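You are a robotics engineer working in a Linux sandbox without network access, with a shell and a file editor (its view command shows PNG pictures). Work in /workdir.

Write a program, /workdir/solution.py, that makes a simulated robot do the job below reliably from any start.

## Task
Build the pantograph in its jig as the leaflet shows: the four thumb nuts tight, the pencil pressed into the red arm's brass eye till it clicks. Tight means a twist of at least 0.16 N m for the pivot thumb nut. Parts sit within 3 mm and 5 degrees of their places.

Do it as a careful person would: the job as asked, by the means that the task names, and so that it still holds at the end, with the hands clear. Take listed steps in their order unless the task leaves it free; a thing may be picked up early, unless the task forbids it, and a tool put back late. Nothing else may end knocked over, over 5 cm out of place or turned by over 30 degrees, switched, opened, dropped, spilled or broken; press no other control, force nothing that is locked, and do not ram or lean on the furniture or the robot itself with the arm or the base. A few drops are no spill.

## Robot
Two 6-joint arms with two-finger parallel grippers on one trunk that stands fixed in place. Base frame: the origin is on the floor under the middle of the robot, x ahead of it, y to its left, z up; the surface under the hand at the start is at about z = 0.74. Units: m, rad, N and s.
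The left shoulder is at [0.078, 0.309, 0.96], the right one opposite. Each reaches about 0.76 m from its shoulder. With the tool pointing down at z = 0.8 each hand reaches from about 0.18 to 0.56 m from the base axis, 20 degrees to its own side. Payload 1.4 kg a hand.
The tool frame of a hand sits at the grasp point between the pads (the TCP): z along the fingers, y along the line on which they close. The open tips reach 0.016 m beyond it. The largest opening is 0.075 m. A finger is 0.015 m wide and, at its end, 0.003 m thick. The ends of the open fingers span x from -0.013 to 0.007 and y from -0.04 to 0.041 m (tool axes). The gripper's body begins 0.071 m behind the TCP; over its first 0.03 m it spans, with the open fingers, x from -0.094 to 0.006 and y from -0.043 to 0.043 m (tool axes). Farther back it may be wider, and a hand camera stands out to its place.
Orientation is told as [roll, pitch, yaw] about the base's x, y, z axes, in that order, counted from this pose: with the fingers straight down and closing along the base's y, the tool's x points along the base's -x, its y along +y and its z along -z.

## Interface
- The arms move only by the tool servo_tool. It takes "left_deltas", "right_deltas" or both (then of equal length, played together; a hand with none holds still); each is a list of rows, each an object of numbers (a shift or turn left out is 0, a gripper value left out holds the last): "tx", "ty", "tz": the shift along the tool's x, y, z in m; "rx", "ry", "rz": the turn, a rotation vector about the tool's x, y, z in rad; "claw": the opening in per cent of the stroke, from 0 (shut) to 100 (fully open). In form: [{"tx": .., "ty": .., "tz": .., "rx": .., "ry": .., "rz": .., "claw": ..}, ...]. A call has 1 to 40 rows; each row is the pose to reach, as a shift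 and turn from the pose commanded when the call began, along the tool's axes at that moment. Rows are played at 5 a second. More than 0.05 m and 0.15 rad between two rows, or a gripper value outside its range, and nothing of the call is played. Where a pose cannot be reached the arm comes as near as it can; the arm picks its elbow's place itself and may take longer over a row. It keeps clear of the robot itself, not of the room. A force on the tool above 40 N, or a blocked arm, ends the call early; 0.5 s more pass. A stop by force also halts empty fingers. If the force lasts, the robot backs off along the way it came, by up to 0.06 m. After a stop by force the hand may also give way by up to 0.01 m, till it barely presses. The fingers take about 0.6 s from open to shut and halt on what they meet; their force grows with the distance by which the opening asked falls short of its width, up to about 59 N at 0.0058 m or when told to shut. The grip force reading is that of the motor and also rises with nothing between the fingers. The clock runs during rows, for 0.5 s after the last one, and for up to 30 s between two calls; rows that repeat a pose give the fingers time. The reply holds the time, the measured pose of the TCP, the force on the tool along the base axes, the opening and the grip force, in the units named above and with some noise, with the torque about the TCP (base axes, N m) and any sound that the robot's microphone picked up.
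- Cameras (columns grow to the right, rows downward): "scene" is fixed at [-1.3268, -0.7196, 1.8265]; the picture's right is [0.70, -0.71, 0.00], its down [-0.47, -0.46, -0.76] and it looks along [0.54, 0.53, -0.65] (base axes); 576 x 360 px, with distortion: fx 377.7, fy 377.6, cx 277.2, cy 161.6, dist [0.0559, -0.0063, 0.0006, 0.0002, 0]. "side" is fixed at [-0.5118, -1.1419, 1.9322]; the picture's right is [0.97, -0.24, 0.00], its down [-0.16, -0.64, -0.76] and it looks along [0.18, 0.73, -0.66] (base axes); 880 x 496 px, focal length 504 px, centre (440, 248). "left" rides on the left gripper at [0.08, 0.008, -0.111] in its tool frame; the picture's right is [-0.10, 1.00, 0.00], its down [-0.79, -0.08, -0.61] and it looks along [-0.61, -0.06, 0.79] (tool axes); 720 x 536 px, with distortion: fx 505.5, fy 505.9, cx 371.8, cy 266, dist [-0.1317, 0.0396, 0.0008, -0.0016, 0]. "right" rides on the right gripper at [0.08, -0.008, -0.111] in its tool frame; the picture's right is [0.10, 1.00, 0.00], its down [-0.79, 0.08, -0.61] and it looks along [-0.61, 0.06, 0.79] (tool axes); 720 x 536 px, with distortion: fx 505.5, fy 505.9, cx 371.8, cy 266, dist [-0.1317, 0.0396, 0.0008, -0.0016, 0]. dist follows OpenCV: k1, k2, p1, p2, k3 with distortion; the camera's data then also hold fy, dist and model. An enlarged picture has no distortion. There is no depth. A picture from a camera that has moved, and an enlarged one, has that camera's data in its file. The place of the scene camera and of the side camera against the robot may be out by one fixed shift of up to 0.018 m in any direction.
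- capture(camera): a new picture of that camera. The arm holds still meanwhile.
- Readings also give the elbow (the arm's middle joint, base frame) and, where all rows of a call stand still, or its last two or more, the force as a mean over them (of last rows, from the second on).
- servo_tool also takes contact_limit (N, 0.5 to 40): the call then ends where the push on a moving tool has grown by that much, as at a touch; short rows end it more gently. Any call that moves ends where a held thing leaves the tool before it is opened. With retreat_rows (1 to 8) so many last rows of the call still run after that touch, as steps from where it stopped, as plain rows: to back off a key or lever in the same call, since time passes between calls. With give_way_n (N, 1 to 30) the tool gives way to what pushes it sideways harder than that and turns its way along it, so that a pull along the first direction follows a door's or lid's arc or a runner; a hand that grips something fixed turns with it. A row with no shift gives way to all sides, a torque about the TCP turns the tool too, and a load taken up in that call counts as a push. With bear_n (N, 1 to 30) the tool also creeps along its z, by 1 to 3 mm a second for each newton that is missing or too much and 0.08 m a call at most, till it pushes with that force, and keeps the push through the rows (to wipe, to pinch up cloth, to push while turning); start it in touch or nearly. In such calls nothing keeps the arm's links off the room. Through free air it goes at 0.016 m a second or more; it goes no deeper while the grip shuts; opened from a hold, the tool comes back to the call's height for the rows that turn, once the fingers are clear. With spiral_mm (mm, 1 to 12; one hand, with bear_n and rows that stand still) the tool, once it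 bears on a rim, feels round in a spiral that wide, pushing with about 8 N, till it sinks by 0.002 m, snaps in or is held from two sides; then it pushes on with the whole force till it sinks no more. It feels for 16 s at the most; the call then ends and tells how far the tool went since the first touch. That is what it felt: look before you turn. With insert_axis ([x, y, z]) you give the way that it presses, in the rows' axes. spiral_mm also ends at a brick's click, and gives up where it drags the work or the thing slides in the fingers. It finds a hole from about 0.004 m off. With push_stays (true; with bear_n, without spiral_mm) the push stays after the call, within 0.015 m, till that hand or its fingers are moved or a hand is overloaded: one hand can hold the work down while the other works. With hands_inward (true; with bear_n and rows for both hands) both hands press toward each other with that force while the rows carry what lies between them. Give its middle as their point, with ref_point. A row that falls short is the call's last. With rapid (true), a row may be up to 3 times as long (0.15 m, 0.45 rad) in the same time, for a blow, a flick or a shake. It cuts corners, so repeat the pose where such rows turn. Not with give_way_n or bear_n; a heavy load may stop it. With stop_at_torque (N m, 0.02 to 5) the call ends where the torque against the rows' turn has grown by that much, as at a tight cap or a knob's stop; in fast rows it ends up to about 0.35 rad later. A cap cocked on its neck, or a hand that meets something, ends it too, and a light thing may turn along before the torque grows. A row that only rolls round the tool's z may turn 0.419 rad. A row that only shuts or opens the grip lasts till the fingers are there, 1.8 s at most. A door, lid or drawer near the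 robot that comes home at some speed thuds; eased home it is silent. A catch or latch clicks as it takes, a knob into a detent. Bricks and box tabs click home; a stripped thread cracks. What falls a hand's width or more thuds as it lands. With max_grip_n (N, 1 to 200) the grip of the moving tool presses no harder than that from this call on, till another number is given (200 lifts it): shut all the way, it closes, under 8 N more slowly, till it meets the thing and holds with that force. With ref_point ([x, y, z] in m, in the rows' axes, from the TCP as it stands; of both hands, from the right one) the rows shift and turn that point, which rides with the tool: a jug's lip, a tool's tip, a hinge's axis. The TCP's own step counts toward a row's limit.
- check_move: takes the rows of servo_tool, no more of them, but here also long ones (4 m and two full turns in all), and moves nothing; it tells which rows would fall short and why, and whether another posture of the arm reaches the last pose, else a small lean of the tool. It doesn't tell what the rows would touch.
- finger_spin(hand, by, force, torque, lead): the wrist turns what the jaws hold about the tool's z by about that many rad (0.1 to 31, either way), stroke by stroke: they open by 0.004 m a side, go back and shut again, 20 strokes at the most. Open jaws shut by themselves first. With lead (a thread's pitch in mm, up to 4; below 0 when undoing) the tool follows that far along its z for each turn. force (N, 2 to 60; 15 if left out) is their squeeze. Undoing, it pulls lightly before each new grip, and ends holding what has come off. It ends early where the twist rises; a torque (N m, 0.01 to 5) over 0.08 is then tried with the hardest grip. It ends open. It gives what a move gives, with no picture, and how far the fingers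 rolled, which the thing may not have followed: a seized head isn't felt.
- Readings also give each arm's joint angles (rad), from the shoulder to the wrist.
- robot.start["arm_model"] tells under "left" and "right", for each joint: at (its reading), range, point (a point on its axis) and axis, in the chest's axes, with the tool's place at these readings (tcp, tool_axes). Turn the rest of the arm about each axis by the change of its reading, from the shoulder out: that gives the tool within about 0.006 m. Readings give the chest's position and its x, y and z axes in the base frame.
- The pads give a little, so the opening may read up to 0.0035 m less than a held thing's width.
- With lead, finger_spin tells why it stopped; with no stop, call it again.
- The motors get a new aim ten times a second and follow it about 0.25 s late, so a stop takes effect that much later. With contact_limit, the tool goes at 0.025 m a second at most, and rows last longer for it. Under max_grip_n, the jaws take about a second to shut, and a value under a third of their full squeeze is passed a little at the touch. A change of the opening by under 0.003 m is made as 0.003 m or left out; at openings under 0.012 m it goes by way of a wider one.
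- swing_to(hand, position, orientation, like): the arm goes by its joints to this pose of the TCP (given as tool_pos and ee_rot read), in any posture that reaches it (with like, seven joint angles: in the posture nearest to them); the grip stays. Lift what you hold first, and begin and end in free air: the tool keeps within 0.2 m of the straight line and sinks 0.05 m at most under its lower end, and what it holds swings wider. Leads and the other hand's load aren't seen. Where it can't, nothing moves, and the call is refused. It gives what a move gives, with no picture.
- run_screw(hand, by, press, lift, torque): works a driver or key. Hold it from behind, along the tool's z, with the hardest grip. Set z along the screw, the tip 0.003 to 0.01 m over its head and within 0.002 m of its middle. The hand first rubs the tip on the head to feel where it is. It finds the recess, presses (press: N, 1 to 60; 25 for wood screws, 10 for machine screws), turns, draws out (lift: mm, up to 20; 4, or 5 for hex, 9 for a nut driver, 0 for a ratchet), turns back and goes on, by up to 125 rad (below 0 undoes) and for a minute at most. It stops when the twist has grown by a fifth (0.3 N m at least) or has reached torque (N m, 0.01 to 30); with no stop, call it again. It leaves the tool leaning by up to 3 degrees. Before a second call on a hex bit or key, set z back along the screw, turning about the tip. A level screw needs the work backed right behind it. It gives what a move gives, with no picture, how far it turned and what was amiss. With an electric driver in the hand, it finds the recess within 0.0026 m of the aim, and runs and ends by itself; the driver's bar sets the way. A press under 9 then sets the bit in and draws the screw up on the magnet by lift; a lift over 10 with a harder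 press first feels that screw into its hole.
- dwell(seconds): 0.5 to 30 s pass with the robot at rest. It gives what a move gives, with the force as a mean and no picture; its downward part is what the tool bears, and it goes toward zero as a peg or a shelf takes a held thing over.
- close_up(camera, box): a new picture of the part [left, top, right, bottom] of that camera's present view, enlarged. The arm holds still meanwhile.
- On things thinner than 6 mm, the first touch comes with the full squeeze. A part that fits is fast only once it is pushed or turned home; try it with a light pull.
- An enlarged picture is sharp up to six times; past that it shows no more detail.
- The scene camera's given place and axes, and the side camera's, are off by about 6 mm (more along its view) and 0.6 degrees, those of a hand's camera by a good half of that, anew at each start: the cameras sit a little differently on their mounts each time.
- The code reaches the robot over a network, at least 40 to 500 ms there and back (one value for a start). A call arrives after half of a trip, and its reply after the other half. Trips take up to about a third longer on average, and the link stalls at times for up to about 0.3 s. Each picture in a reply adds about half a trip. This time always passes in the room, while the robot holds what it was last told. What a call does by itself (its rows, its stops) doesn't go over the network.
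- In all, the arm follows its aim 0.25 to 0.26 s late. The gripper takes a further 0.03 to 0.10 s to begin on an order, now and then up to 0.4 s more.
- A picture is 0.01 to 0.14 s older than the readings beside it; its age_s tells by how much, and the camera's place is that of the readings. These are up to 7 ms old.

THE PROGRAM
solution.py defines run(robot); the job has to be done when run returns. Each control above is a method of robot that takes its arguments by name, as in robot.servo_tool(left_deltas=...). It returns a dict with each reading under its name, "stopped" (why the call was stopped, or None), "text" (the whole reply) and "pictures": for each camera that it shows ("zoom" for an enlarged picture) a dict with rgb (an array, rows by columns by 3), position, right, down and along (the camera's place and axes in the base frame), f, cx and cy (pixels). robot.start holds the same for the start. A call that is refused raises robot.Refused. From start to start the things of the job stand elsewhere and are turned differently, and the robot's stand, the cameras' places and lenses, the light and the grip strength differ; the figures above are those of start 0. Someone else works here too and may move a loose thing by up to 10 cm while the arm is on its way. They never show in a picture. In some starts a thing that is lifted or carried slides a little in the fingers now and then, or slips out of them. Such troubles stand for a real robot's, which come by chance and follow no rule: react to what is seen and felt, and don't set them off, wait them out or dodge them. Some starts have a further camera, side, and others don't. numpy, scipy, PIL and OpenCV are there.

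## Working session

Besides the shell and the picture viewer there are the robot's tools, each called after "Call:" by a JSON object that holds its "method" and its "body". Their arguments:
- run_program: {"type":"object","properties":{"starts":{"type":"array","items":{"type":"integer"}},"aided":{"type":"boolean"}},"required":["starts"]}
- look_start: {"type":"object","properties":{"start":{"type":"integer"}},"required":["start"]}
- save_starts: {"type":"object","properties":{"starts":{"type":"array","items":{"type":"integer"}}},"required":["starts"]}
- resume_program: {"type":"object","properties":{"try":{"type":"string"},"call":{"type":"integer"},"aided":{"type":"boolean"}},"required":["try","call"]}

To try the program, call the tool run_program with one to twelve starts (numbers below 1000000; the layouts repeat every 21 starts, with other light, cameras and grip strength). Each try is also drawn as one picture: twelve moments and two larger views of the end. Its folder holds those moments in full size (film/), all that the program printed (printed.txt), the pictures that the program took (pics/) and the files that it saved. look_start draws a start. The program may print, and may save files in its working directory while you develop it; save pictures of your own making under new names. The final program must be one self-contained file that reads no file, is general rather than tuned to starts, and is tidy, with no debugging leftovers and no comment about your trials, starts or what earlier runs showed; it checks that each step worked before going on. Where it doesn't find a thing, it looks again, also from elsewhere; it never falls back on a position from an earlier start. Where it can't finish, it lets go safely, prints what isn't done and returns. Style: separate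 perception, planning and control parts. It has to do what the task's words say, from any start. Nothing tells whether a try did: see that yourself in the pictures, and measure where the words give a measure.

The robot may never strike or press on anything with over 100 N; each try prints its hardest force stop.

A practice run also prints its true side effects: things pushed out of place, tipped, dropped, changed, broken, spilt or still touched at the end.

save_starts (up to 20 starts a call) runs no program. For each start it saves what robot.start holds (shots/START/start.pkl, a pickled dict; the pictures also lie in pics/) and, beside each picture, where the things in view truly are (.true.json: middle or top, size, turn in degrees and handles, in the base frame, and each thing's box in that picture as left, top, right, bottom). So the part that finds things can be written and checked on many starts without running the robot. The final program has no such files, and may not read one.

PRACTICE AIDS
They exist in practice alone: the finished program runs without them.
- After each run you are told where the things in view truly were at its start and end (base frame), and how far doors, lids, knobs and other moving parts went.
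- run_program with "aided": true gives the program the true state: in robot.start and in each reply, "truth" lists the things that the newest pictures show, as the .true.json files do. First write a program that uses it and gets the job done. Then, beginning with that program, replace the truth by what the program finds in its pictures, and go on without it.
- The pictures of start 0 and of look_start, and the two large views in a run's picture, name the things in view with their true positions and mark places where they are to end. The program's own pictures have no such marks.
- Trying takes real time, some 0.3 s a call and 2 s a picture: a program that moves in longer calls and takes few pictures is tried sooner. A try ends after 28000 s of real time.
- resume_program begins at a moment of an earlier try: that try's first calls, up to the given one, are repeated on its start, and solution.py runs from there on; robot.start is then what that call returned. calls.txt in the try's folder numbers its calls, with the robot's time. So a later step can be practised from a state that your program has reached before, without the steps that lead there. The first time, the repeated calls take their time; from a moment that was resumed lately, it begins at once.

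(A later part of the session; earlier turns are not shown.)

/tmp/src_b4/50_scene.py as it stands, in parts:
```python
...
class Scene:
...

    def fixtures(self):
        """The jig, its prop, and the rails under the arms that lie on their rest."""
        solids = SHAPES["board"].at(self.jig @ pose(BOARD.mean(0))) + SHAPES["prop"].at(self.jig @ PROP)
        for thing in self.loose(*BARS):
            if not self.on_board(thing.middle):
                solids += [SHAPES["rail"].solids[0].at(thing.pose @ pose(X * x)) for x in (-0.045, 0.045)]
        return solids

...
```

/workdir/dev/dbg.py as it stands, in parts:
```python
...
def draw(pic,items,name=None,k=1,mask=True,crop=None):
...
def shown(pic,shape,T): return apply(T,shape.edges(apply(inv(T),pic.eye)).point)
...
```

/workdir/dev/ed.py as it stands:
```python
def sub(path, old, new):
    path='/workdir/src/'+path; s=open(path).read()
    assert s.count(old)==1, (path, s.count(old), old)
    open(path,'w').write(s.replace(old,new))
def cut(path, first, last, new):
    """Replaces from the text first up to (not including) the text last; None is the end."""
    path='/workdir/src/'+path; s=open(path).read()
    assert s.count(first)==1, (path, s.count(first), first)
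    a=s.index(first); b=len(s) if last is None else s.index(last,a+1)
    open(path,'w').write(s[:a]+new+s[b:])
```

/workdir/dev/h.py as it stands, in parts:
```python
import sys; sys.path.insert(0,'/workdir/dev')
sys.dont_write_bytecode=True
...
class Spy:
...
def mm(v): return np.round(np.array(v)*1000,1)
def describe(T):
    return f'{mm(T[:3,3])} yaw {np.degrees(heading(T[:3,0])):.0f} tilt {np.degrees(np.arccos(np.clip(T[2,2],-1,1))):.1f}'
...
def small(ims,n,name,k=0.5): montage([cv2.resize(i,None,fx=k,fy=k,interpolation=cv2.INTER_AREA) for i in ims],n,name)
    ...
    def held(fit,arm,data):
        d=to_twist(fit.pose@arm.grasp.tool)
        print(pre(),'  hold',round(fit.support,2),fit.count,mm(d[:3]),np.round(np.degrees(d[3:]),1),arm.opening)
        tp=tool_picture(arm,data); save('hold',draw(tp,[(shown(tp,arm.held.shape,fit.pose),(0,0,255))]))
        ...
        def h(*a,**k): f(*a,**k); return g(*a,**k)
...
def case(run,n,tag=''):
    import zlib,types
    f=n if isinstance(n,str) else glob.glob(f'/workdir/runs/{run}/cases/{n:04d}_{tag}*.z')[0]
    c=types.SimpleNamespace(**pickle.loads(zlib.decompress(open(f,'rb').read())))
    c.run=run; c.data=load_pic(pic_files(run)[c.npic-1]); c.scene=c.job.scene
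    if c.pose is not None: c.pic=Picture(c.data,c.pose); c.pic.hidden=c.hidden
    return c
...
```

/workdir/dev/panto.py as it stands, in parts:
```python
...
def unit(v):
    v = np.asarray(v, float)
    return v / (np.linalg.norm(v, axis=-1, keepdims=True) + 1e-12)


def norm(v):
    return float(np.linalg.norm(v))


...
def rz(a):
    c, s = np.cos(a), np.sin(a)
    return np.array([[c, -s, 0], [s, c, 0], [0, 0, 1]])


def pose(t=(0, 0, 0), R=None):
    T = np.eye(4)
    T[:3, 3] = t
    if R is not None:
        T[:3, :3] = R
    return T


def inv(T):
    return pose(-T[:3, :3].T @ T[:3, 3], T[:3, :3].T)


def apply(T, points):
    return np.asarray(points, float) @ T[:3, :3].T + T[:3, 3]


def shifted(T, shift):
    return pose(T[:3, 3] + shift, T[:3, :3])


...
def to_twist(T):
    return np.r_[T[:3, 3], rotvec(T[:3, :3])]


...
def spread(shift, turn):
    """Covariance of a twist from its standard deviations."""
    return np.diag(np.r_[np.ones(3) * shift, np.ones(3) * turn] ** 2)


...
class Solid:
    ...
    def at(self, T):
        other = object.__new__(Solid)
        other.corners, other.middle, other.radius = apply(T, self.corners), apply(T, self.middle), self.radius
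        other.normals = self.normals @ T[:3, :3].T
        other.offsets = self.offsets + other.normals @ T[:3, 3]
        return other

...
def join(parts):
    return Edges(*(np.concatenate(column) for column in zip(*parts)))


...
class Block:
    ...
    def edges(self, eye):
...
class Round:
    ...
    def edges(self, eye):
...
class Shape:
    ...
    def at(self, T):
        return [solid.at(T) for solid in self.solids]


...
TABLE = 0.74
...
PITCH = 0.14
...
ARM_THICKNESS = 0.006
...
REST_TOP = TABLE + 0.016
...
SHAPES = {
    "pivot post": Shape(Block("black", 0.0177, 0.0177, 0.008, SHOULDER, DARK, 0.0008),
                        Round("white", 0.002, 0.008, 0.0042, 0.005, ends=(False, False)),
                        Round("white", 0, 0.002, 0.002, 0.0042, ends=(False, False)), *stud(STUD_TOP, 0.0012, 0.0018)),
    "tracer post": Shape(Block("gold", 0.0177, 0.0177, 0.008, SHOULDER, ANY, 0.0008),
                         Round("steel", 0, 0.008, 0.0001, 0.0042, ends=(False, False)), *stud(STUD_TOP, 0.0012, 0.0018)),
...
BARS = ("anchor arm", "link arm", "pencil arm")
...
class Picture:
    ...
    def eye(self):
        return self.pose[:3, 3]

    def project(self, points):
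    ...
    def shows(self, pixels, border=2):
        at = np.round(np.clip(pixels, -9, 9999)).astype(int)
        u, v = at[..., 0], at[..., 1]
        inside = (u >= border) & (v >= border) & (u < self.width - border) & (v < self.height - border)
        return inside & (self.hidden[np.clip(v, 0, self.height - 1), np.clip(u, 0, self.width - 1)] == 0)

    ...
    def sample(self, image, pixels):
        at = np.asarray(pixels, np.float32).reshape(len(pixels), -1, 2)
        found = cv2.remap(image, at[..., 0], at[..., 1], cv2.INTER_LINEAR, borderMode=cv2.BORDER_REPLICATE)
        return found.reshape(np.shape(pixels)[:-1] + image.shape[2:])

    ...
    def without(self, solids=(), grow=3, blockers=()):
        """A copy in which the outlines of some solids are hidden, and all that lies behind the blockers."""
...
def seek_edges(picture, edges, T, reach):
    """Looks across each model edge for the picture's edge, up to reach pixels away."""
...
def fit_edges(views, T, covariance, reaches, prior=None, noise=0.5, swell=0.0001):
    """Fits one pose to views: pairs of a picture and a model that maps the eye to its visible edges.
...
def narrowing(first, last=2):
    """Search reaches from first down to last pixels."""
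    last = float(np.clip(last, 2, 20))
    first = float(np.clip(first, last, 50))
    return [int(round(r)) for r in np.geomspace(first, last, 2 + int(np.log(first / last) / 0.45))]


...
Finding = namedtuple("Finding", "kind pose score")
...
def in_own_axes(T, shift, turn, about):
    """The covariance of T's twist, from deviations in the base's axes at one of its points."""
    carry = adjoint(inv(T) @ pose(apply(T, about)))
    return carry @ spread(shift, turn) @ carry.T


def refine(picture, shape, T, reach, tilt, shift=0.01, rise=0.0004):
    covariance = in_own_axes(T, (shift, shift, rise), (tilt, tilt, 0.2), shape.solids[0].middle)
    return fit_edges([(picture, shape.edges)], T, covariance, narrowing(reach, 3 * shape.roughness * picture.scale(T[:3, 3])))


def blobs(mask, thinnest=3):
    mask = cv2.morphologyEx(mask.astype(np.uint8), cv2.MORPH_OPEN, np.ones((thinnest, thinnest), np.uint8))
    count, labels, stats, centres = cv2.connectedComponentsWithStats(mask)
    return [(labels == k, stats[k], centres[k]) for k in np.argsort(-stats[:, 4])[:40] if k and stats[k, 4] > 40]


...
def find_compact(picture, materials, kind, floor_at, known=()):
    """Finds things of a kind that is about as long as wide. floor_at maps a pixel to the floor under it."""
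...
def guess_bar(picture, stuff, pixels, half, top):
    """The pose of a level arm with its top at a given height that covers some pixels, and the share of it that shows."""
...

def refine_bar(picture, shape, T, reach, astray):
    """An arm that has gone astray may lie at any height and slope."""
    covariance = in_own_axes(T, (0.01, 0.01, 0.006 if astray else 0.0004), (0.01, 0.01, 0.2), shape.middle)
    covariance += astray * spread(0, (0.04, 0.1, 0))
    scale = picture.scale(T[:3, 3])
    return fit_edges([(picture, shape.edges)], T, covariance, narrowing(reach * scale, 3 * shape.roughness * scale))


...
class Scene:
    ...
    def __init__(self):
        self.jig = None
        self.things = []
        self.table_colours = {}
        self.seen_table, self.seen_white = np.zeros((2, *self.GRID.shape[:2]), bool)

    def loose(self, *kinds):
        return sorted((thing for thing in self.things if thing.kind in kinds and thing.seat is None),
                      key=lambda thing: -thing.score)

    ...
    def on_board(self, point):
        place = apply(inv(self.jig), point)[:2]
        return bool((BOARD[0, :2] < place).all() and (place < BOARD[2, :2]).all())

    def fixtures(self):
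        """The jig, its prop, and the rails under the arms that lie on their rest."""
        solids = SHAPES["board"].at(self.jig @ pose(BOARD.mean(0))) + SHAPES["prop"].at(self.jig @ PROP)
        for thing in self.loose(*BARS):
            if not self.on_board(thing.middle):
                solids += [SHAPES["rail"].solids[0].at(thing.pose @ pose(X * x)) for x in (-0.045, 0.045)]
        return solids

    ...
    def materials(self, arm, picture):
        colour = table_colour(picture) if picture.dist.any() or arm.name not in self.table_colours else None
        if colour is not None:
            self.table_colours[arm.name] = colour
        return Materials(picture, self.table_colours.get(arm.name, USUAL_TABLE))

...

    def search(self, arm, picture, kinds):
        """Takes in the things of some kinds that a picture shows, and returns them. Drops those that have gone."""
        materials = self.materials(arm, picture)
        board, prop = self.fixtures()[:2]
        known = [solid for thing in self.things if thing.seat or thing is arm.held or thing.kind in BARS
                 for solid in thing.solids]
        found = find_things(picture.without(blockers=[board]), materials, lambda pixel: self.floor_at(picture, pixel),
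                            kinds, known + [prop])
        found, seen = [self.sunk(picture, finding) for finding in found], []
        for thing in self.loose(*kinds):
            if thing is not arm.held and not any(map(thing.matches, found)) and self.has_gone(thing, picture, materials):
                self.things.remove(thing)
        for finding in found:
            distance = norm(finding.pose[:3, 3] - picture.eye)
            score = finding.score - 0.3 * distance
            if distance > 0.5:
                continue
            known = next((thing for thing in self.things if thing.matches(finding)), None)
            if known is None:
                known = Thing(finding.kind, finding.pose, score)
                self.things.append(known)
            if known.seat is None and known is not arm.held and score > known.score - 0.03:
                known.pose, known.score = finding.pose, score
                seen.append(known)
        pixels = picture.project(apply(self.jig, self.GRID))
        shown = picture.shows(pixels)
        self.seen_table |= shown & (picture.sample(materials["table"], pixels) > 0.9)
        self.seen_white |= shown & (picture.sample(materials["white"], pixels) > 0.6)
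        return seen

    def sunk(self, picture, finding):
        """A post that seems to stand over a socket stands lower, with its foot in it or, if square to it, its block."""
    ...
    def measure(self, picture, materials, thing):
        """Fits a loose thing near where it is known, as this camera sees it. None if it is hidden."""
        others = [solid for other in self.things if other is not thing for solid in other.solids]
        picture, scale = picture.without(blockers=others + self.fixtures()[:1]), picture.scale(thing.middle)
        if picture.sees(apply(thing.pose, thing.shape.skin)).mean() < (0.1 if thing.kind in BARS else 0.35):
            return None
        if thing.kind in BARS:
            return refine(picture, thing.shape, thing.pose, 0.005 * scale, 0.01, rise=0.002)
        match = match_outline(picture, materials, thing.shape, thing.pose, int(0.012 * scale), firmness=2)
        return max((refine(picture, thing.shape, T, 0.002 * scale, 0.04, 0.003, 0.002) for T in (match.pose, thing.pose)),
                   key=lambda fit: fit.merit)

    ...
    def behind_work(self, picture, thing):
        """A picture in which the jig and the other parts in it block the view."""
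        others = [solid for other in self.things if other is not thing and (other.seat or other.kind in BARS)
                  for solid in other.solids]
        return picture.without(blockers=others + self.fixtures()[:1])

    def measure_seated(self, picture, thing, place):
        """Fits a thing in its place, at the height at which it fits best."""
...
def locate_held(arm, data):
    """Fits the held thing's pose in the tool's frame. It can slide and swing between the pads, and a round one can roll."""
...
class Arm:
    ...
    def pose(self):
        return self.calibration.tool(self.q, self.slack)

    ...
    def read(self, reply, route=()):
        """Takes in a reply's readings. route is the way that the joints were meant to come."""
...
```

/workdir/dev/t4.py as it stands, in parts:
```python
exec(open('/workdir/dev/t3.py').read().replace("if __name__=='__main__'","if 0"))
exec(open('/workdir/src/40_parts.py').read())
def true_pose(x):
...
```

```bash
cd /workdir; cat > /tmp/e4.py <<'EOF'
import sys; sys.path.insert(0,'/workdir/dev')
from ed import *
cut('40_parts.py','def refine_bar(',None,'''def refine_bar(picture, shape, T, reach, rise, slope):
    covariance = in_own_axes(T, (0.01, 0.01, rise), (0, 0, 0.2), shape.middle) + spread(0, (0.006 + 0.3 * slope, slope, 0))
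    scale = picture.scale(T[:3, 3])
    return fit_edges([(picture, shape.edges)], T, covariance, narrowing(reach * scale, 3 * shape.roughness * scale))


def find_bars(picture, materials, kind, floor_at, astray):
    """Finds the arms of a kind. They lie on their rest; one that has gone astray may lie at any height and slope."""
    shape, found = SHAPES[kind], []
    stuff, half = materials[shape.pieces[0].stuff] * (picture.hidden == 0), shape.pieces[0].half[0]
    ways = [(REST_TOP, 0.0004, 0.01)] + [(TABLE + height, 0.004, 0.1) for height in np.arange(6 * astray) * 0.01]
    for mask, _, _ in blobs(stuff > 0.5)[:4]:
        options = []
        for bottom, rise, slope in ways:
            guess = guess_bar(picture, stuff, np.argwhere(mask)[::7, ::-1], half, bottom + ARM_THICKNESS)
            if guess is None:
                continue
            fit = refine_bar(picture, shape, guess[0], 0.003, rise, slope)
            underside = apply(fit.pose, np.outer((-0.8, 0, 0.8), X * half))
            if fit.support > 0.7 and all(point[2] > floor_at(picture.project(point))[0] - 0.003 for point in underside):
                options.append((fit.support - slope, fit, guess[1]))
        if options:
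            _, fit, share = max(options, key=lambda option: option[0])
            T = fit.pose
            if kind == "pencil arm":
                ends = picture.project(apply(T, [[(x, y, ARM_THICKNESS) for y in (-0.006, 0.006)] for x in (PITCH, -PITCH)]))
                red = (2 * picture.sample(stuff, ends).mean(1) - 1) * picture.shows(ends).all(1)
                T = T @ pose(R=rz(np.pi * (red[0] > red[1] + 0.5)))
            found.append(Finding(kind, T, fit.support * min(1.0, 0.5 + 0.6 * share)))
    return found
''')
cut('50_scene.py','''        board, prop = self.fixtures()[:2]''','''        for thing in self.loose(*kinds):
            if thing is not arm.held''','''        found, seen = self.detect(arm, picture, materials, kinds), []
''')
sub('50_scene.py','''    def search(self, arm''','''    def detect(self, arm, picture, materials, kinds):
        """Finds loose things of some kinds. Large ones come first, as their colours also fit smaller ones."""
        board, prop = self.fixtures()[:2]
        picture, floor_at = picture.without(blockers=[board]), functools.partial(self.floor_at, picture)
        known = [prop] + [solid for thing in self.things if thing.seat or thing is arm.held for solid in thing.solids]
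        found = [finding for kind in BARS if kind in kinds or kind == "anchor arm"
                 for finding in find_bars(picture.without(known[1:]), materials, kind, floor_at, kind in self.astray)]
        known += [solid for thing in self.loose(*BARS) for solid in thing.solids]
        for kind in ("post holder", "pencil in stand", "anchor block", "tracer post", "pivot post", "thumb nut", "pencil"):
            if kind in kinds:
                others = [solid for finding in found if finding.kind != "post holder"
                          for solid in SHAPES[finding.kind].at(finding.pose)]
                found += find_compact(picture, materials, kind, floor_at, known + others)
        return [self.sunk(picture, finding) for finding in found]

    def search(self, arm''')
sub('50_scene.py','''        self.things = []
''','''        self.things, self.astray = [], set()
''')
sub('50_scene.py','''            return refine(picture, thing.shape, thing.pose, 0.005 * scale, 0.01, rise=0.002)
''','''            if thing.kind not in self.astray:
                return refine_bar(picture, thing.shape, thing.pose, 0.005, 0.002, 0.01)
            sight = unit(thing.middle - picture.eye)
            return max((refine_bar(picture, thing.shape, shifted(thing.pose, sight * farther), 0.005, 0.004, 0.06)
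                        for farther in (0, -0.008, 0.008, -0.016, 0.016)), key=lambda fit: fit.merit)
''')
EOF
python /tmp/e4.py; python dev/build.py; grep -n "find_things" dev/*.py | grep -v panto.py | cut -c1-80
cat > dev/h9.py <<'EOF'
"""bar detection on recorded pictures: h9.py glob part astray"""
exec(open('/workdir/dev/h.py').read())
import time
for R in sorted(glob.glob('/workdir/runs/'+sys.argv[1]))[int(sys.argv[2])::2]:
    run=R.split('/')[-1]
    for f in sorted(glob.glob(R+'/cases/*_se*.z')):
        c=case(run,f); S=c.scene
        if c.tag=='seated' and c.thing.kind not in BARS or c.tag=='search' and 'link arm' not in c.kinds: continue
        arm=next(a for a in c.job.arms if not a.parked); M=S.materials(arm,c.pic); t0=time.time(); out=[]
        if c.tag=='seated': c.thing.seat=None
        for astray in ((),BARS):
            S.astray=set(astray)
            for g in S.detect(arm,c.pic,M,BARS):
                if norm(g.pose[:3,3]-c.pic.eye)<0.5:
                    out.append(f"{g.kind[0]}{g.score*100:.0f} z{g.pose[2,3]*1000-740:.0f} p{np.degrees(g.pose[2,0]):.0f}{'J' if S.on_board(g.pose[:3,3]) else ''}")
            out.append('||')
        if len(out)>2 or c.tag=='seated': print(run[9:],c.n,c.thing.kind[:4] if c.tag=='seated' else '',' '.join(out),flush=True)
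EOF
(python dev/h9.py '047_start3[3-7]' 0 > /tmp/a0.txt & python dev/h9.py '047_start3[3-7]' 1 > /tmp/a1.txt; wait); cat /tmp/a0.txt /tmp/a1.txt | cut -c1-160
```

```text
dev/t4.py:18:    F=find_things(p,M,floor_at,SHAPES)
dev/t9.py:11:        F=[x for x in find_things(p.without(blockers=S.fixtures()[:
33 31  a72 z16 p0 l87 z16 p1 p77 z16 p0 || a72 z16 p0 l87 z16 p1 l84 z9 p-3 p77 z16 p0 ||
33 49  a56 z16 p0 l89 z16 p0 || a56 z16 p0 l89 z16 p0 l76 z18 p-5 ||
33 67  a71 z16 p-0 l92 z16 p0 l81 z16 p0 p79 z16 p0 || a71 z16 p-0 l92 z16 p0 l81 z16 p0 p79 z16 p0 ||
33 284  a75 z16 p0 l78 z16 p0 p69 z16 p-0 || a75 z16 p0 l78 z16 p0 l91 z7 p-4 p69 z16 p-0 ||
33 327 anch || a61 z39 p1J ||
33 346 anch || ||
33 348  l80 z16 p0 p74 z16 p0 || l90 z12 p-1 p74 z16 p0 ||
33 387 link || l82 z29 p2J ||
33 389  l90 z16 p0 p74 z16 p0 || l90 z16 p0 p74 z16 p0 ||
33 408  || p93 z19 p-0J ||
33 429 penc l54 z16 p-0 || ||
33 433  l84 z16 p1 || l84 z16 p1 ||
33 574  l83 z16 p1 || l83 z16 p1 ||
33 601 link || l92 z39 p0J ||
35 31  a95 z16 p-0 l89 z16 p0 l91 z16 p-0 || a95 z16 p-0 l99 z12 p-2 l91 z16 p-0 p99 z17 p0 ||
35 49  a92 z16 p-0 l93 z16 p0 l96 z16 p0 p98 z16 p0 || a92 z16 p-0 l93 z16 p0 l96 z16 p0 p98 z16 p0 ||
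35 262  l85 z16 p0 l68 z16 p-0 p97 z16 p0 || l85 z16 p0 l86 z10 p-2 p97 z16 p0 ||
35 281 anch || a71 z39 p0J ||
35 283  l89 z16 p0 l81 z16 p0 p94 z16 p-0 || l89 z16 p0 l81 z16 p0 p94 z16 p-0 ||
35 307 link || l89 z32 p1J ||
35 309  l77 z16 p0 p100 z16 p-0 || l77 z16 p0 p100 z16 p-0 ||
35 332 penc || ||
35 334  l89 z16 p0 || l89 z16 p0 ||
35 372 link || ||
37 31  a72 z16 p-0 l66 z16 p-0 p90 z16 p-0 || a72 z16 p-0 l81 z7 p-2 l66 z16 p-0 p90 z16 p-0 ||
37 49  l76 z16 p1 l62 z16 p-0 || l76 z16 p1 l62 z16 p-0 ||
37 67  a75 z16 p-1 || a75 z16 p-1 l75 z7 p2 ||
37 300  a74 z16 p0 l84 z16 p1 || a84 z13 p-0 l84 z16 p1 l93 z-1 p-1 ||
37 330 anch || ||
37 332  l84 z16 p1 p85 z16 p-0 || l84 z16 p1 l73 z12 p-1 p85 z16 p-0 ||
37 357 link || ||
37 359  p91 z16 p-0 || l80 z2 p-4 p91 z16 p-0 ||
37 415 penc || ||
37 417  l74 z16 p0 || l74 z16 p0 ||
37 437 link || l95 z36 p1J ||
34 31  l86 z16 p-0 p89 z16 p-0 || l78 z13 p-1 l86 z16 p-0 p89 z16 p-0 ||
34 33  a73 z16 p-0 || a73 z16 p-0 ||
34 41  || a72 z49 p1J ||
34 49  a100 z16 p0 l73 z16 p0 p86 z16 p-0 || a100 z16 p0 l85 z12 p-1 l61 z6 p-1 p86 z16 p-0 ||
34 51  a76 z16 p0 || a76 z16 p0 ||
34 67  l86 z16 p0 l71 z16 p0 || l86 z16 p0 l81 z4 p-3 p86 z17 p0 ||
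34 430  a98 z16 p0 l74 z16 p-0 p88 z16 p0 || a98 z16 p0 l89 z7 p-3 l85 z2 p0 p88 z16 p0 ||
34 442  l71 z16 p0 p96 z16 p0 || a82 z19 p-0J l71 z16 p0 l68 z5 p-4 p96 z16 p0 ||
34 444  l85 z16 p0 p92 z16 p0 || a88 z25 p1J l85 z16 p0 l52 z19 p1 p92 z16 p0 ||
34 465 anch || a64 z37 p-0J ||
34 467  l91 z16 p0 l88 z16 p0 p86 z16 p-0 || l91 z16 p0 l88 z16 p0 p86 z16 p-0 ||
34 606  l85 z16 p0 l78 z16 p0 p90 z16 p0 || l85 z16 p0 l78 z16 p0 p90 z16 p0 ||
34 642 link || ||
34 653 link || l94 z26 p6J ||
34 655 link || l100 z23 p4J ||
34 657 link || l100 z26 p6J ||
34 660  || l93 z28 p3J ||
34 666  l92 z16 p0 p98 z16 p0 || l92 z16 p0 p98 z16 p0 ||
34 692 link || l78 z37 p7J ||
34 694 link || ||
34 705 link || ||
34 707 link || ||
36 31  a88 z16 p-0 l100 z16 p0 p89 z16 p-0 || a88 z16 p-0 l100 z16 p0 p89 z16 p-0 ||
36 49  l93 z16 p-0 || l93 z16 p-0 ||
36 51  || a44 z8 p4 ||
36 318  a100 z16 p0 l99 z16 p1 p75 z16 p0 || a100 z16 p0 l99 z16 p1 p75 z16 p0 ||
36 338 anch || a73 z34 p0J ||
36 340  l92 z16 p0 p100 z16 p-0 || l92 z16 p0 p100 z16 p-0 ||
36 342  l87 z16 p0 p100 z16 p-0 || l87 z16 p0 p100 z16 p-0 ||
36 379 link || l84 z29 p2J ||
36 381  l82 z16 p0 p100 z16 p0 || l91 z13 p-1 p100 z16 p0 ||
36 405 penc || ||
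36 407  l90 z16 p0 || l90 z16 p0 ||
36 435 link || l84 z42 p-1J ||
```

```bash
cd /workdir; cat > /tmp/e5.py <<'EOF'
import sys; sys.path.insert(0,'/workdir/dev')
from ed import *
sub('40_parts.py','def find_bars(picture, materials, kind, floor_at, astray):','def find_bars(picture, materials, kind, floor_under, astray):')
sub('40_parts.py','point[2] > floor_at(picture.project(point))[0] - 0.003','point[2] > floor_under(point) - 0.003')
sub('50_scene.py','materials, kind, floor_at, kind in self.astray)','materials, kind, self.floor_under, kind in self.astray)')
sub('50_scene.py','''    def fixtures(self):''','''    def floor_under(self, point):
        return self.jig[2, 3] if self.on_board(point) else TABLE

    def fixtures(self):''')
EOF
python /tmp/e5.py; python dev/build.py; cat > /tmp/v.py <<'EOF'
exec(open('/workdir/dev/h.py').read())
ims=[]
for run,n in (('047_start37',359),('047_start33',284),('047_start34',430),('047_start35',262)):
    c=case(run,n,'search'); S=c.scene; arm=next(a for a in c.job.arms if not a.parked); M=S.materials(arm,c.pic)
    sh=SHAPES['link arm']; it=[]
    for mask,_,_ in blobs(M['blue']>0.5)[:3]:
        g=guess_bar(c.pic,M['blue'],np.argwhere(mask)[::7,::-1],0.082,REST_TOP+0.006)
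        if g:
            f=refine_bar(c.pic,sh,g[0],0.003,0.0004,0.01); print(run,n,round(f.support,2),f.count,describe(f.pose)); last=f if not it or f.support<last.support else last
            it.append((shown(c.pic,sh,f.pose),(0,0,255)))
    ims.append(draw(c.pic,it,k=2,crop=(last.pose[:3,3],330)))
small(ims,2,'m1.png',1)
EOF
python /tmp/v.py
```

```text
047_start37 359 0.65 112 [530.  423.2 755.9] yaw -151 tilt 0.2
047_start33 284 0.78 112 [457.6 320.5 755.9] yaw 172 tilt 0.2
047_start33 284 0.64 69 [468.8 399.6 755.9] yaw 172 tilt 0.1
047_start34 430 0.69 112 [485.2 514.8 755.9] yaw -179 tilt 0.3
047_start34 430 0.78 65 [483.9 595.3 755.9] yaw -178 tilt 0.4
047_start35 262 0.85 112 [469.7 410.  755.8] yaw 154 tilt 0.4
047_start35 262 0.74 68 [505.7 482.2 756. ] yaw 154 tilt 0.3
```

View /workdir/m1.png

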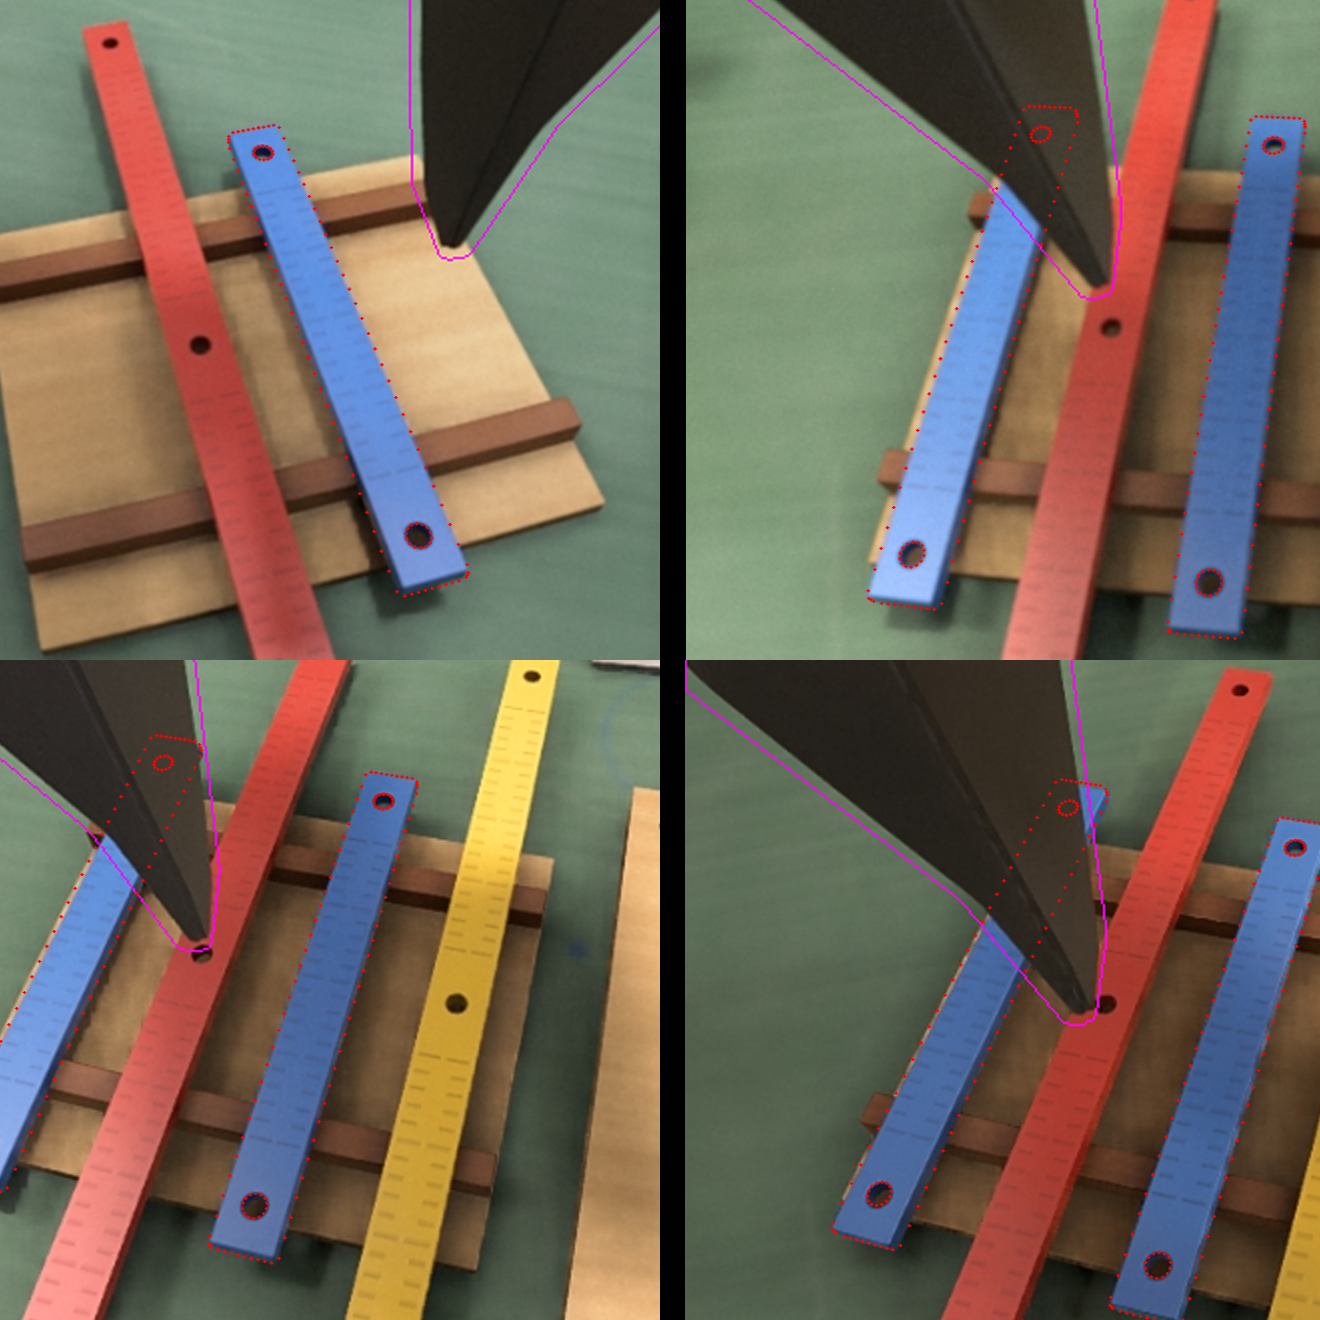

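```bash
cd /workdir; cat > /tmp/v.py <<'EOF'
exec(open('/workdir/dev/h.py').read())
def crease(on):
    for k in BARS: SHAPES[k].pieces[0].creases=on
for R in sorted(glob.glob('/workdir/runs/047_start[34][0-7]'))[int(sys.argv[1])::2]:
    run=R.split('/')[-1]; last=None
    for f in sorted(glob.glob(R+'/cases/*_held.z')+glob.glob(R+'/cases/*_seated.z')):
        c=case(run,f); out=[]
        if c.tag=='held':
            arm=c.arm
            if arm.held.kind not in BARS or (last is not None and np.allclose(last,arm.taken_at)): continue
            last=arm.taken_at; h0=arm.hold
            for on in (False,True):
                crease(on); arm.hold=h0
                for _ in range(3): fit=locate_held(arm,c.data); arm.hold=fit.pose
                out.append(f'{fit.support:.2f} {fit.count} {mm(to_twist(fit.pose@arm.grasp.tool)[:3])}')
            print(run[9:],c.n,'held',arm.held.kind[:4],' | '.join(out))
        elif c.thing.kind in BARS:
            for on in (False,True):
                crease(on); fit=c.scene.measure_seated(c.pic,c.thing,c.T)
                out.append(f'{fit.support:.2f} {fit.count} {mm(fit.pose[:3,3]-c.T[:3,3])}')
            print(run[9:],c.n,'seat',c.thing.kind[:4],' | '.join(out))
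EOF
(python /tmp/v.py 0 > /tmp/a0.txt & python /tmp/v.py 1 > /tmp/a1.txt; wait); cat /tmp/a0.txt /tmp/a1.txt | sort -k3,3 -s
```

```text
33 293 held anch 0.80 75 [-1.8 -0.  -0. ] | 0.80 75 [-1.8 -0.  -0. ]
33 359 held link 0.83 112 [-0.1 -0.2  3.2] | 0.76 121 [ 0.4 -0.2  2.8]
33 401 held penc 0.86 75 [-2.  -0.2  2.3] | 0.86 75 [-2.  -0.2  2.3]
33 419 held penc 0.91 75 [0.3 0.3 2.2] | 0.89 93 [0.1 0.4 2.5]
33 444 held link 0.82 112 [-2.3 -0.2  2.5] | 0.82 121 [-2.  -0.3  2.7]
33 584 held link 0.85 77 [-0.1 -0.5  5.8] | 0.74 86 [-0.1 -0.5  3.6]
35 271 held anch 0.95 75 [-1.6 -0.1 -0.3] | 0.95 75 [-1.6 -0.1 -0.3]
35 294 held link 0.81 112 [-0.8 -0.3  0.9] | 0.85 121 [-1.2 -0.3  2. ]
35 319 held penc 0.91 55 [-0.8 -0.1  0.3] | 0.91 55 [-0.8 -0.1  0.3]
35 344 held link 0.77 112 [-1.3 -0.2  0.3] | 0.75 121 [-1.  -0.2 -0.4]
37 309 held anch 0.89 79 [ 0.  -0.3  0.8] | 0.88 99 [-0.2 -0.3  1.2]
37 345 held link 0.80 112 [ 1.8 -0.3 -0.9] | 0.66 121 [-2.9 -0.4  2.1]
37 368 held penc 0.81 67 [-1.  -0.2 -1.3] | 0.81 67 [-1.  -0.2 -1.3]
37 428 held link 0.80 85 [ 0.2 -0.3  0.4] | 0.58 124 [ 1.4 -0.4  1. ]
34 454 held anch 0.90 44 [ 7.3 -0.1  0.1] | 0.90 44 [ 7.3 -0.1  0.1]
34 477 held link 0.81 112 [ 0.5 -0.1  0.7] | 0.83 121 [ 0.5 -0.2  1.3]
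34 616 held link 0.64 93 [-0.3 -0.4  2.2] | 0.70 102 [-0.3 -0.4  2.2]
34 677 held link 0.77 98 [ 0.8 -0.2 -3.8] | 0.78 107 [ 0.4 -0.2 -3. ]
36 327 held anch 0.92 73 [ 0.7 -0.2  1.5] | 0.92 73 [ 0.7 -0.2  1.5]
36 351 held link 0.81 112 [-2.3 -0.3  1.3] | 0.80 121 [-2.  -0.3  1.3]
36 391 held penc 0.88 66 [-0.9 -0.1 -0.2] | 0.88 66 [-0.9 -0.1 -0.2]
36 416 held link 0.78 77 [ 0.3 -0.7  2.7] | 0.82 86 [ 0.5 -0.6  1.9]
40 287 held anch 0.89 75 [ 0.3 -0.   0.4] | 0.89 75 [ 0.3 -0.   0.4]
40 315 held link 0.79 112 [-2.8 -0.1  4. ] | 0.85 121 [-2.2 -0.1  3.8]
40 361 held penc 0.89 75 [-2.  -0.  -0.4] | 0.89 75 [-2.  -0.  -0.4]
40 378 held penc 0.91 75 [0.4 0.2 1.9] | 0.91 75 [0.4 0.2 1.9]
40 404 held link 0.73 67 [ 1.4 -0.2  3.5] | 0.73 67 [ 1.4 -0.2  3.5]
33 327 seat anch 0.95 56 [-0.7 -1.   2.3] | 0.95 56 [-0.7 -1.   2.3]
33 346 seat anch 0.86 34 [-0.5 -0.2  1.5] | 0.88 41 [-0.3 -0.2 -0.2]
33 387 seat link 0.95 77 [ 0.2 -0.  -1.1] | 0.95 77 [ 0.2 -0.  -1.1]
33 429 seat penc 0.93 59 [-0.5 -0.2 -0. ] | 0.94 76 [-0.6 -0.3  0.2]
33 601 seat link 0.79 102 [-0.3  0.2 -0.9] | 0.78 111 [-0.4  0.1 -1. ]
35 281 seat anch 0.96 60 [-0.1 -0.6  1.6] | 0.96 60 [-0.1 -0.6  1.6]
35 307 seat link 0.88 80 [-0.3 -0.7 -0.7] | 0.88 80 [-0.3 -0.7 -0.7]
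35 332 seat penc 0.93 62 [-0.   0.4  0.6] | 0.93 62 [-0.   0.4  0.6]
35 372 seat link 0.95 83 [ 0.2  0.2 -1.2] | 0.95 83 [ 0.2  0.2 -1.2]
37 330 seat anch 0.93 62 [ 0.   0.3 -0.5] | 0.95 79 [-0.5  0.9  0.3]
37 357 seat link 0.93 83 [ 0.1  0.5 -1.3] | 0.93 83 [ 0.1  0.5 -1.3]
37 415 seat penc 0.96 63 [ 0.4 -0.1 -0.1] | 0.93 80 [ 0.5 -0.1 -0.2]
37 437 seat link 0.92 88 [-0.3  0.  -0.6] | 0.94 123 [-0.3 -0.  -0.7]
34 465 seat anch 0.93 59 [-1.  -0.5  1.7] | 0.93 59 [-1.  -0.5  1.7]
34 642 seat link 0.60 100 [-0.2 -0.3  3.2] | 0.52 109 [-0.2 -0.3  3.2]
34 653 seat link 0.15 33 [0.1 0.1 5.6] | 0.14 50 [-0.  -0.1  9.1]
34 655 seat link 0.36 98 [ 0.4 -0.3 -2.1] | 0.37 141 [ 0.5 -0.4 -2.4]
34 657 seat link 0.36 99 [ 0.2 -0.5 -2.1] | 0.35 108 [ 0.3 -0.5 -2.2]
34 692 seat link 0.39 69 [-0.2 -0.3  3.7] | 0.39 69 [-0.2 -0.3  3.7]
34 694 seat link 0.73 85 [0.3 0.9 7.1] | 0.76 128 [0.4 0.8 6.3]
34 705 seat link 0.38 34 [0.  0.  8.5] | 0.49 49 [0.1 0.2 2.9]
34 707 seat link 0.61 54 [ 0.7 -0.4  1.4] | 0.64 71 [ 0.6 -0.5  1.5]
36 338 seat anch 0.93 59 [-0.5 -0.6  0.3] | 0.93 59 [-0.5 -0.6  0.3]
36 379 seat link 0.89 76 [-0.2 -0.7 -0.8] | 0.89 76 [-0.2 -0.7 -0.8]
36 405 seat penc 0.95 57 [-0.4 -0.1 -0.3] | 0.95 57 [-0.4 -0.1 -0.3]
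36 435 seat link 0.89 102 [-0.1  0.9 -0.9] | 0.87 110 [-0.2  0.9 -1. ]
40 302 seat anch 0.98 61 [-0.1  0.7  0.5] | 0.98 61 [-0.1  0.7  0.5]
40 349 seat link 0.91 85 [ 0.3  0.4 -1.3] | 0.91 85 [ 0.3  0.4 -1.3]
40 390 seat penc 0.93 55 [-1.   0.9  0. ] | 0.93 55 [-1.   0.9  0. ]
40 415 seat link 0.85 74 [ 0.2  0.2 -1. ] | 0.85 74 [ 0.2  0.2 -1. ]
```

```bash
cd /workdir; cat > /tmp/v.py <<'EOF'
exec(open('/workdir/dev/h.py').read())
from collections import defaultdict
res=defaultdict(list)
for R in sorted(glob.glob('/workdir/runs/04[0-7]_start*')):
    run=R.split('/')[-1]
    for f in sorted(glob.glob(R+'/cases/*_seated.z')):
        try: c=case(run,f)
        except Exception as e: continue
        t=c.thing
        if t.kind not in BARS: continue
        c.scene.astray=set()
        pic=c.scene.behind_work(c.pic,t)
        if c.scene.measure_seated(c.pic,t,c.T).support<0.8: continue
        sc=pic.scale(c.T[:3,3])
        fit=fit_edges([(pic,t.shape.edges)],c.T,in_own_axes(c.T,(0.001,0.001,0.00001),(1e-5,1e-5,0.01),t.shape.middle),narrowing(5,3))
        T=fit.pose; eye=apply(inv(T),pic.eye); e=t.shape.edges(eye)
        pts,px,nrm,w=seek_edges(pic,e,T,3)
        miss=((px-pic.project(apply(T,pts)))*nrm).sum(1)/np.array([pic.scale(p) for p in apply(T,pts)])*1000
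        half=t.shape.pieces[0].half
        for p,m,ww in zip(pts,miss,w):
            if ww<0.5: continue
            z='top' if p[2]>0.005 else 'bot' if p[2]<0.001 else 'vert'
            g='long' if abs(abs(p[1])-0.009)<1e-4 and abs(abs(p[0])-half[0])>1e-4 else ('nearend' if p[0]*eye[0]>0 else 'farend') if abs(abs(p[0])-half[0])<1e-4 else 'hole'
            if g=='hole':
                hx=min(np.array([-0.14,-0.07,0,0.07,0.14]),key=lambda x:abs(x-p[0])); d=p[:2]-(hx,0); s=unit(d)@unit(eye[:2]-p[:2])
                z='near' if s>0.5 else 'far' if s<-0.5 else 'side'
            res[t.kind,g,z].append(m)
for k in sorted(res): print(k,len(res[k]),np.round(np.percentile(res[k],[25,50,75]),2))
EOF
python /tmp/v.py
```

```text
('anchor arm', 'farend', 'top') 93 [-0.1  0.   0.1]
('anchor arm', 'farend', 'vert') 9 [-0.1 -0.   0.1]
('anchor arm', 'hole', 'far') 32 [-0.4 -0.1  0. ]
('anchor arm', 'hole', 'near') 105 [-0.2 -0.1  0.1]
('anchor arm', 'hole', 'side') 134 [-0.1  0.1  0.3]
('anchor arm', 'long', 'bot') 59 [-0.2 -0.1 -0.1]
('anchor arm', 'long', 'top') 461 [-0.1 -0.1 -0. ]
('link arm', 'farend', 'top') 130 [0.2 0.3 0.5]
('link arm', 'farend', 'vert') 18 [0.2 0.2 0.3]
('link arm', 'hole', 'far') 51 [-0.3 -0.   0.4]
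('link arm', 'hole', 'near') 145 [-0.3 -0.1  0.1]
('link arm', 'hole', 'side') 198 [-0.2 -0.   0.3]
('link arm', 'long', 'bot') 174 [0.  0.1 0.2]
('link arm', 'long', 'top') 1079 [0.  0.1 0.2]
('link arm', 'nearend', 'bot') 39 [0.1 0.2 0.2]
('link arm', 'nearend', 'top') 18 [-0.   0.   0.1]
('link arm', 'nearend', 'vert') 24 [0.4 0.5 0.6]
('pencil arm', 'farend', 'top') 75 [0.  0.1 0.2]
('pencil arm', 'farend', 'vert') 15 [-0.   0.1  0.2]
('pencil arm', 'hole', 'far') 19 [-0.2  0.   0.3]
('pencil arm', 'hole', 'near') 79 [-0.1 -0.   0.1]
('pencil arm', 'hole', 'side') 113 [-0.1  0.   0.2]
('pencil arm', 'long', 'bot') 81 [-0.1 -0.   0.1]
('pencil arm', 'long', 'top') 310 [-0.1 -0.   0.1]
```

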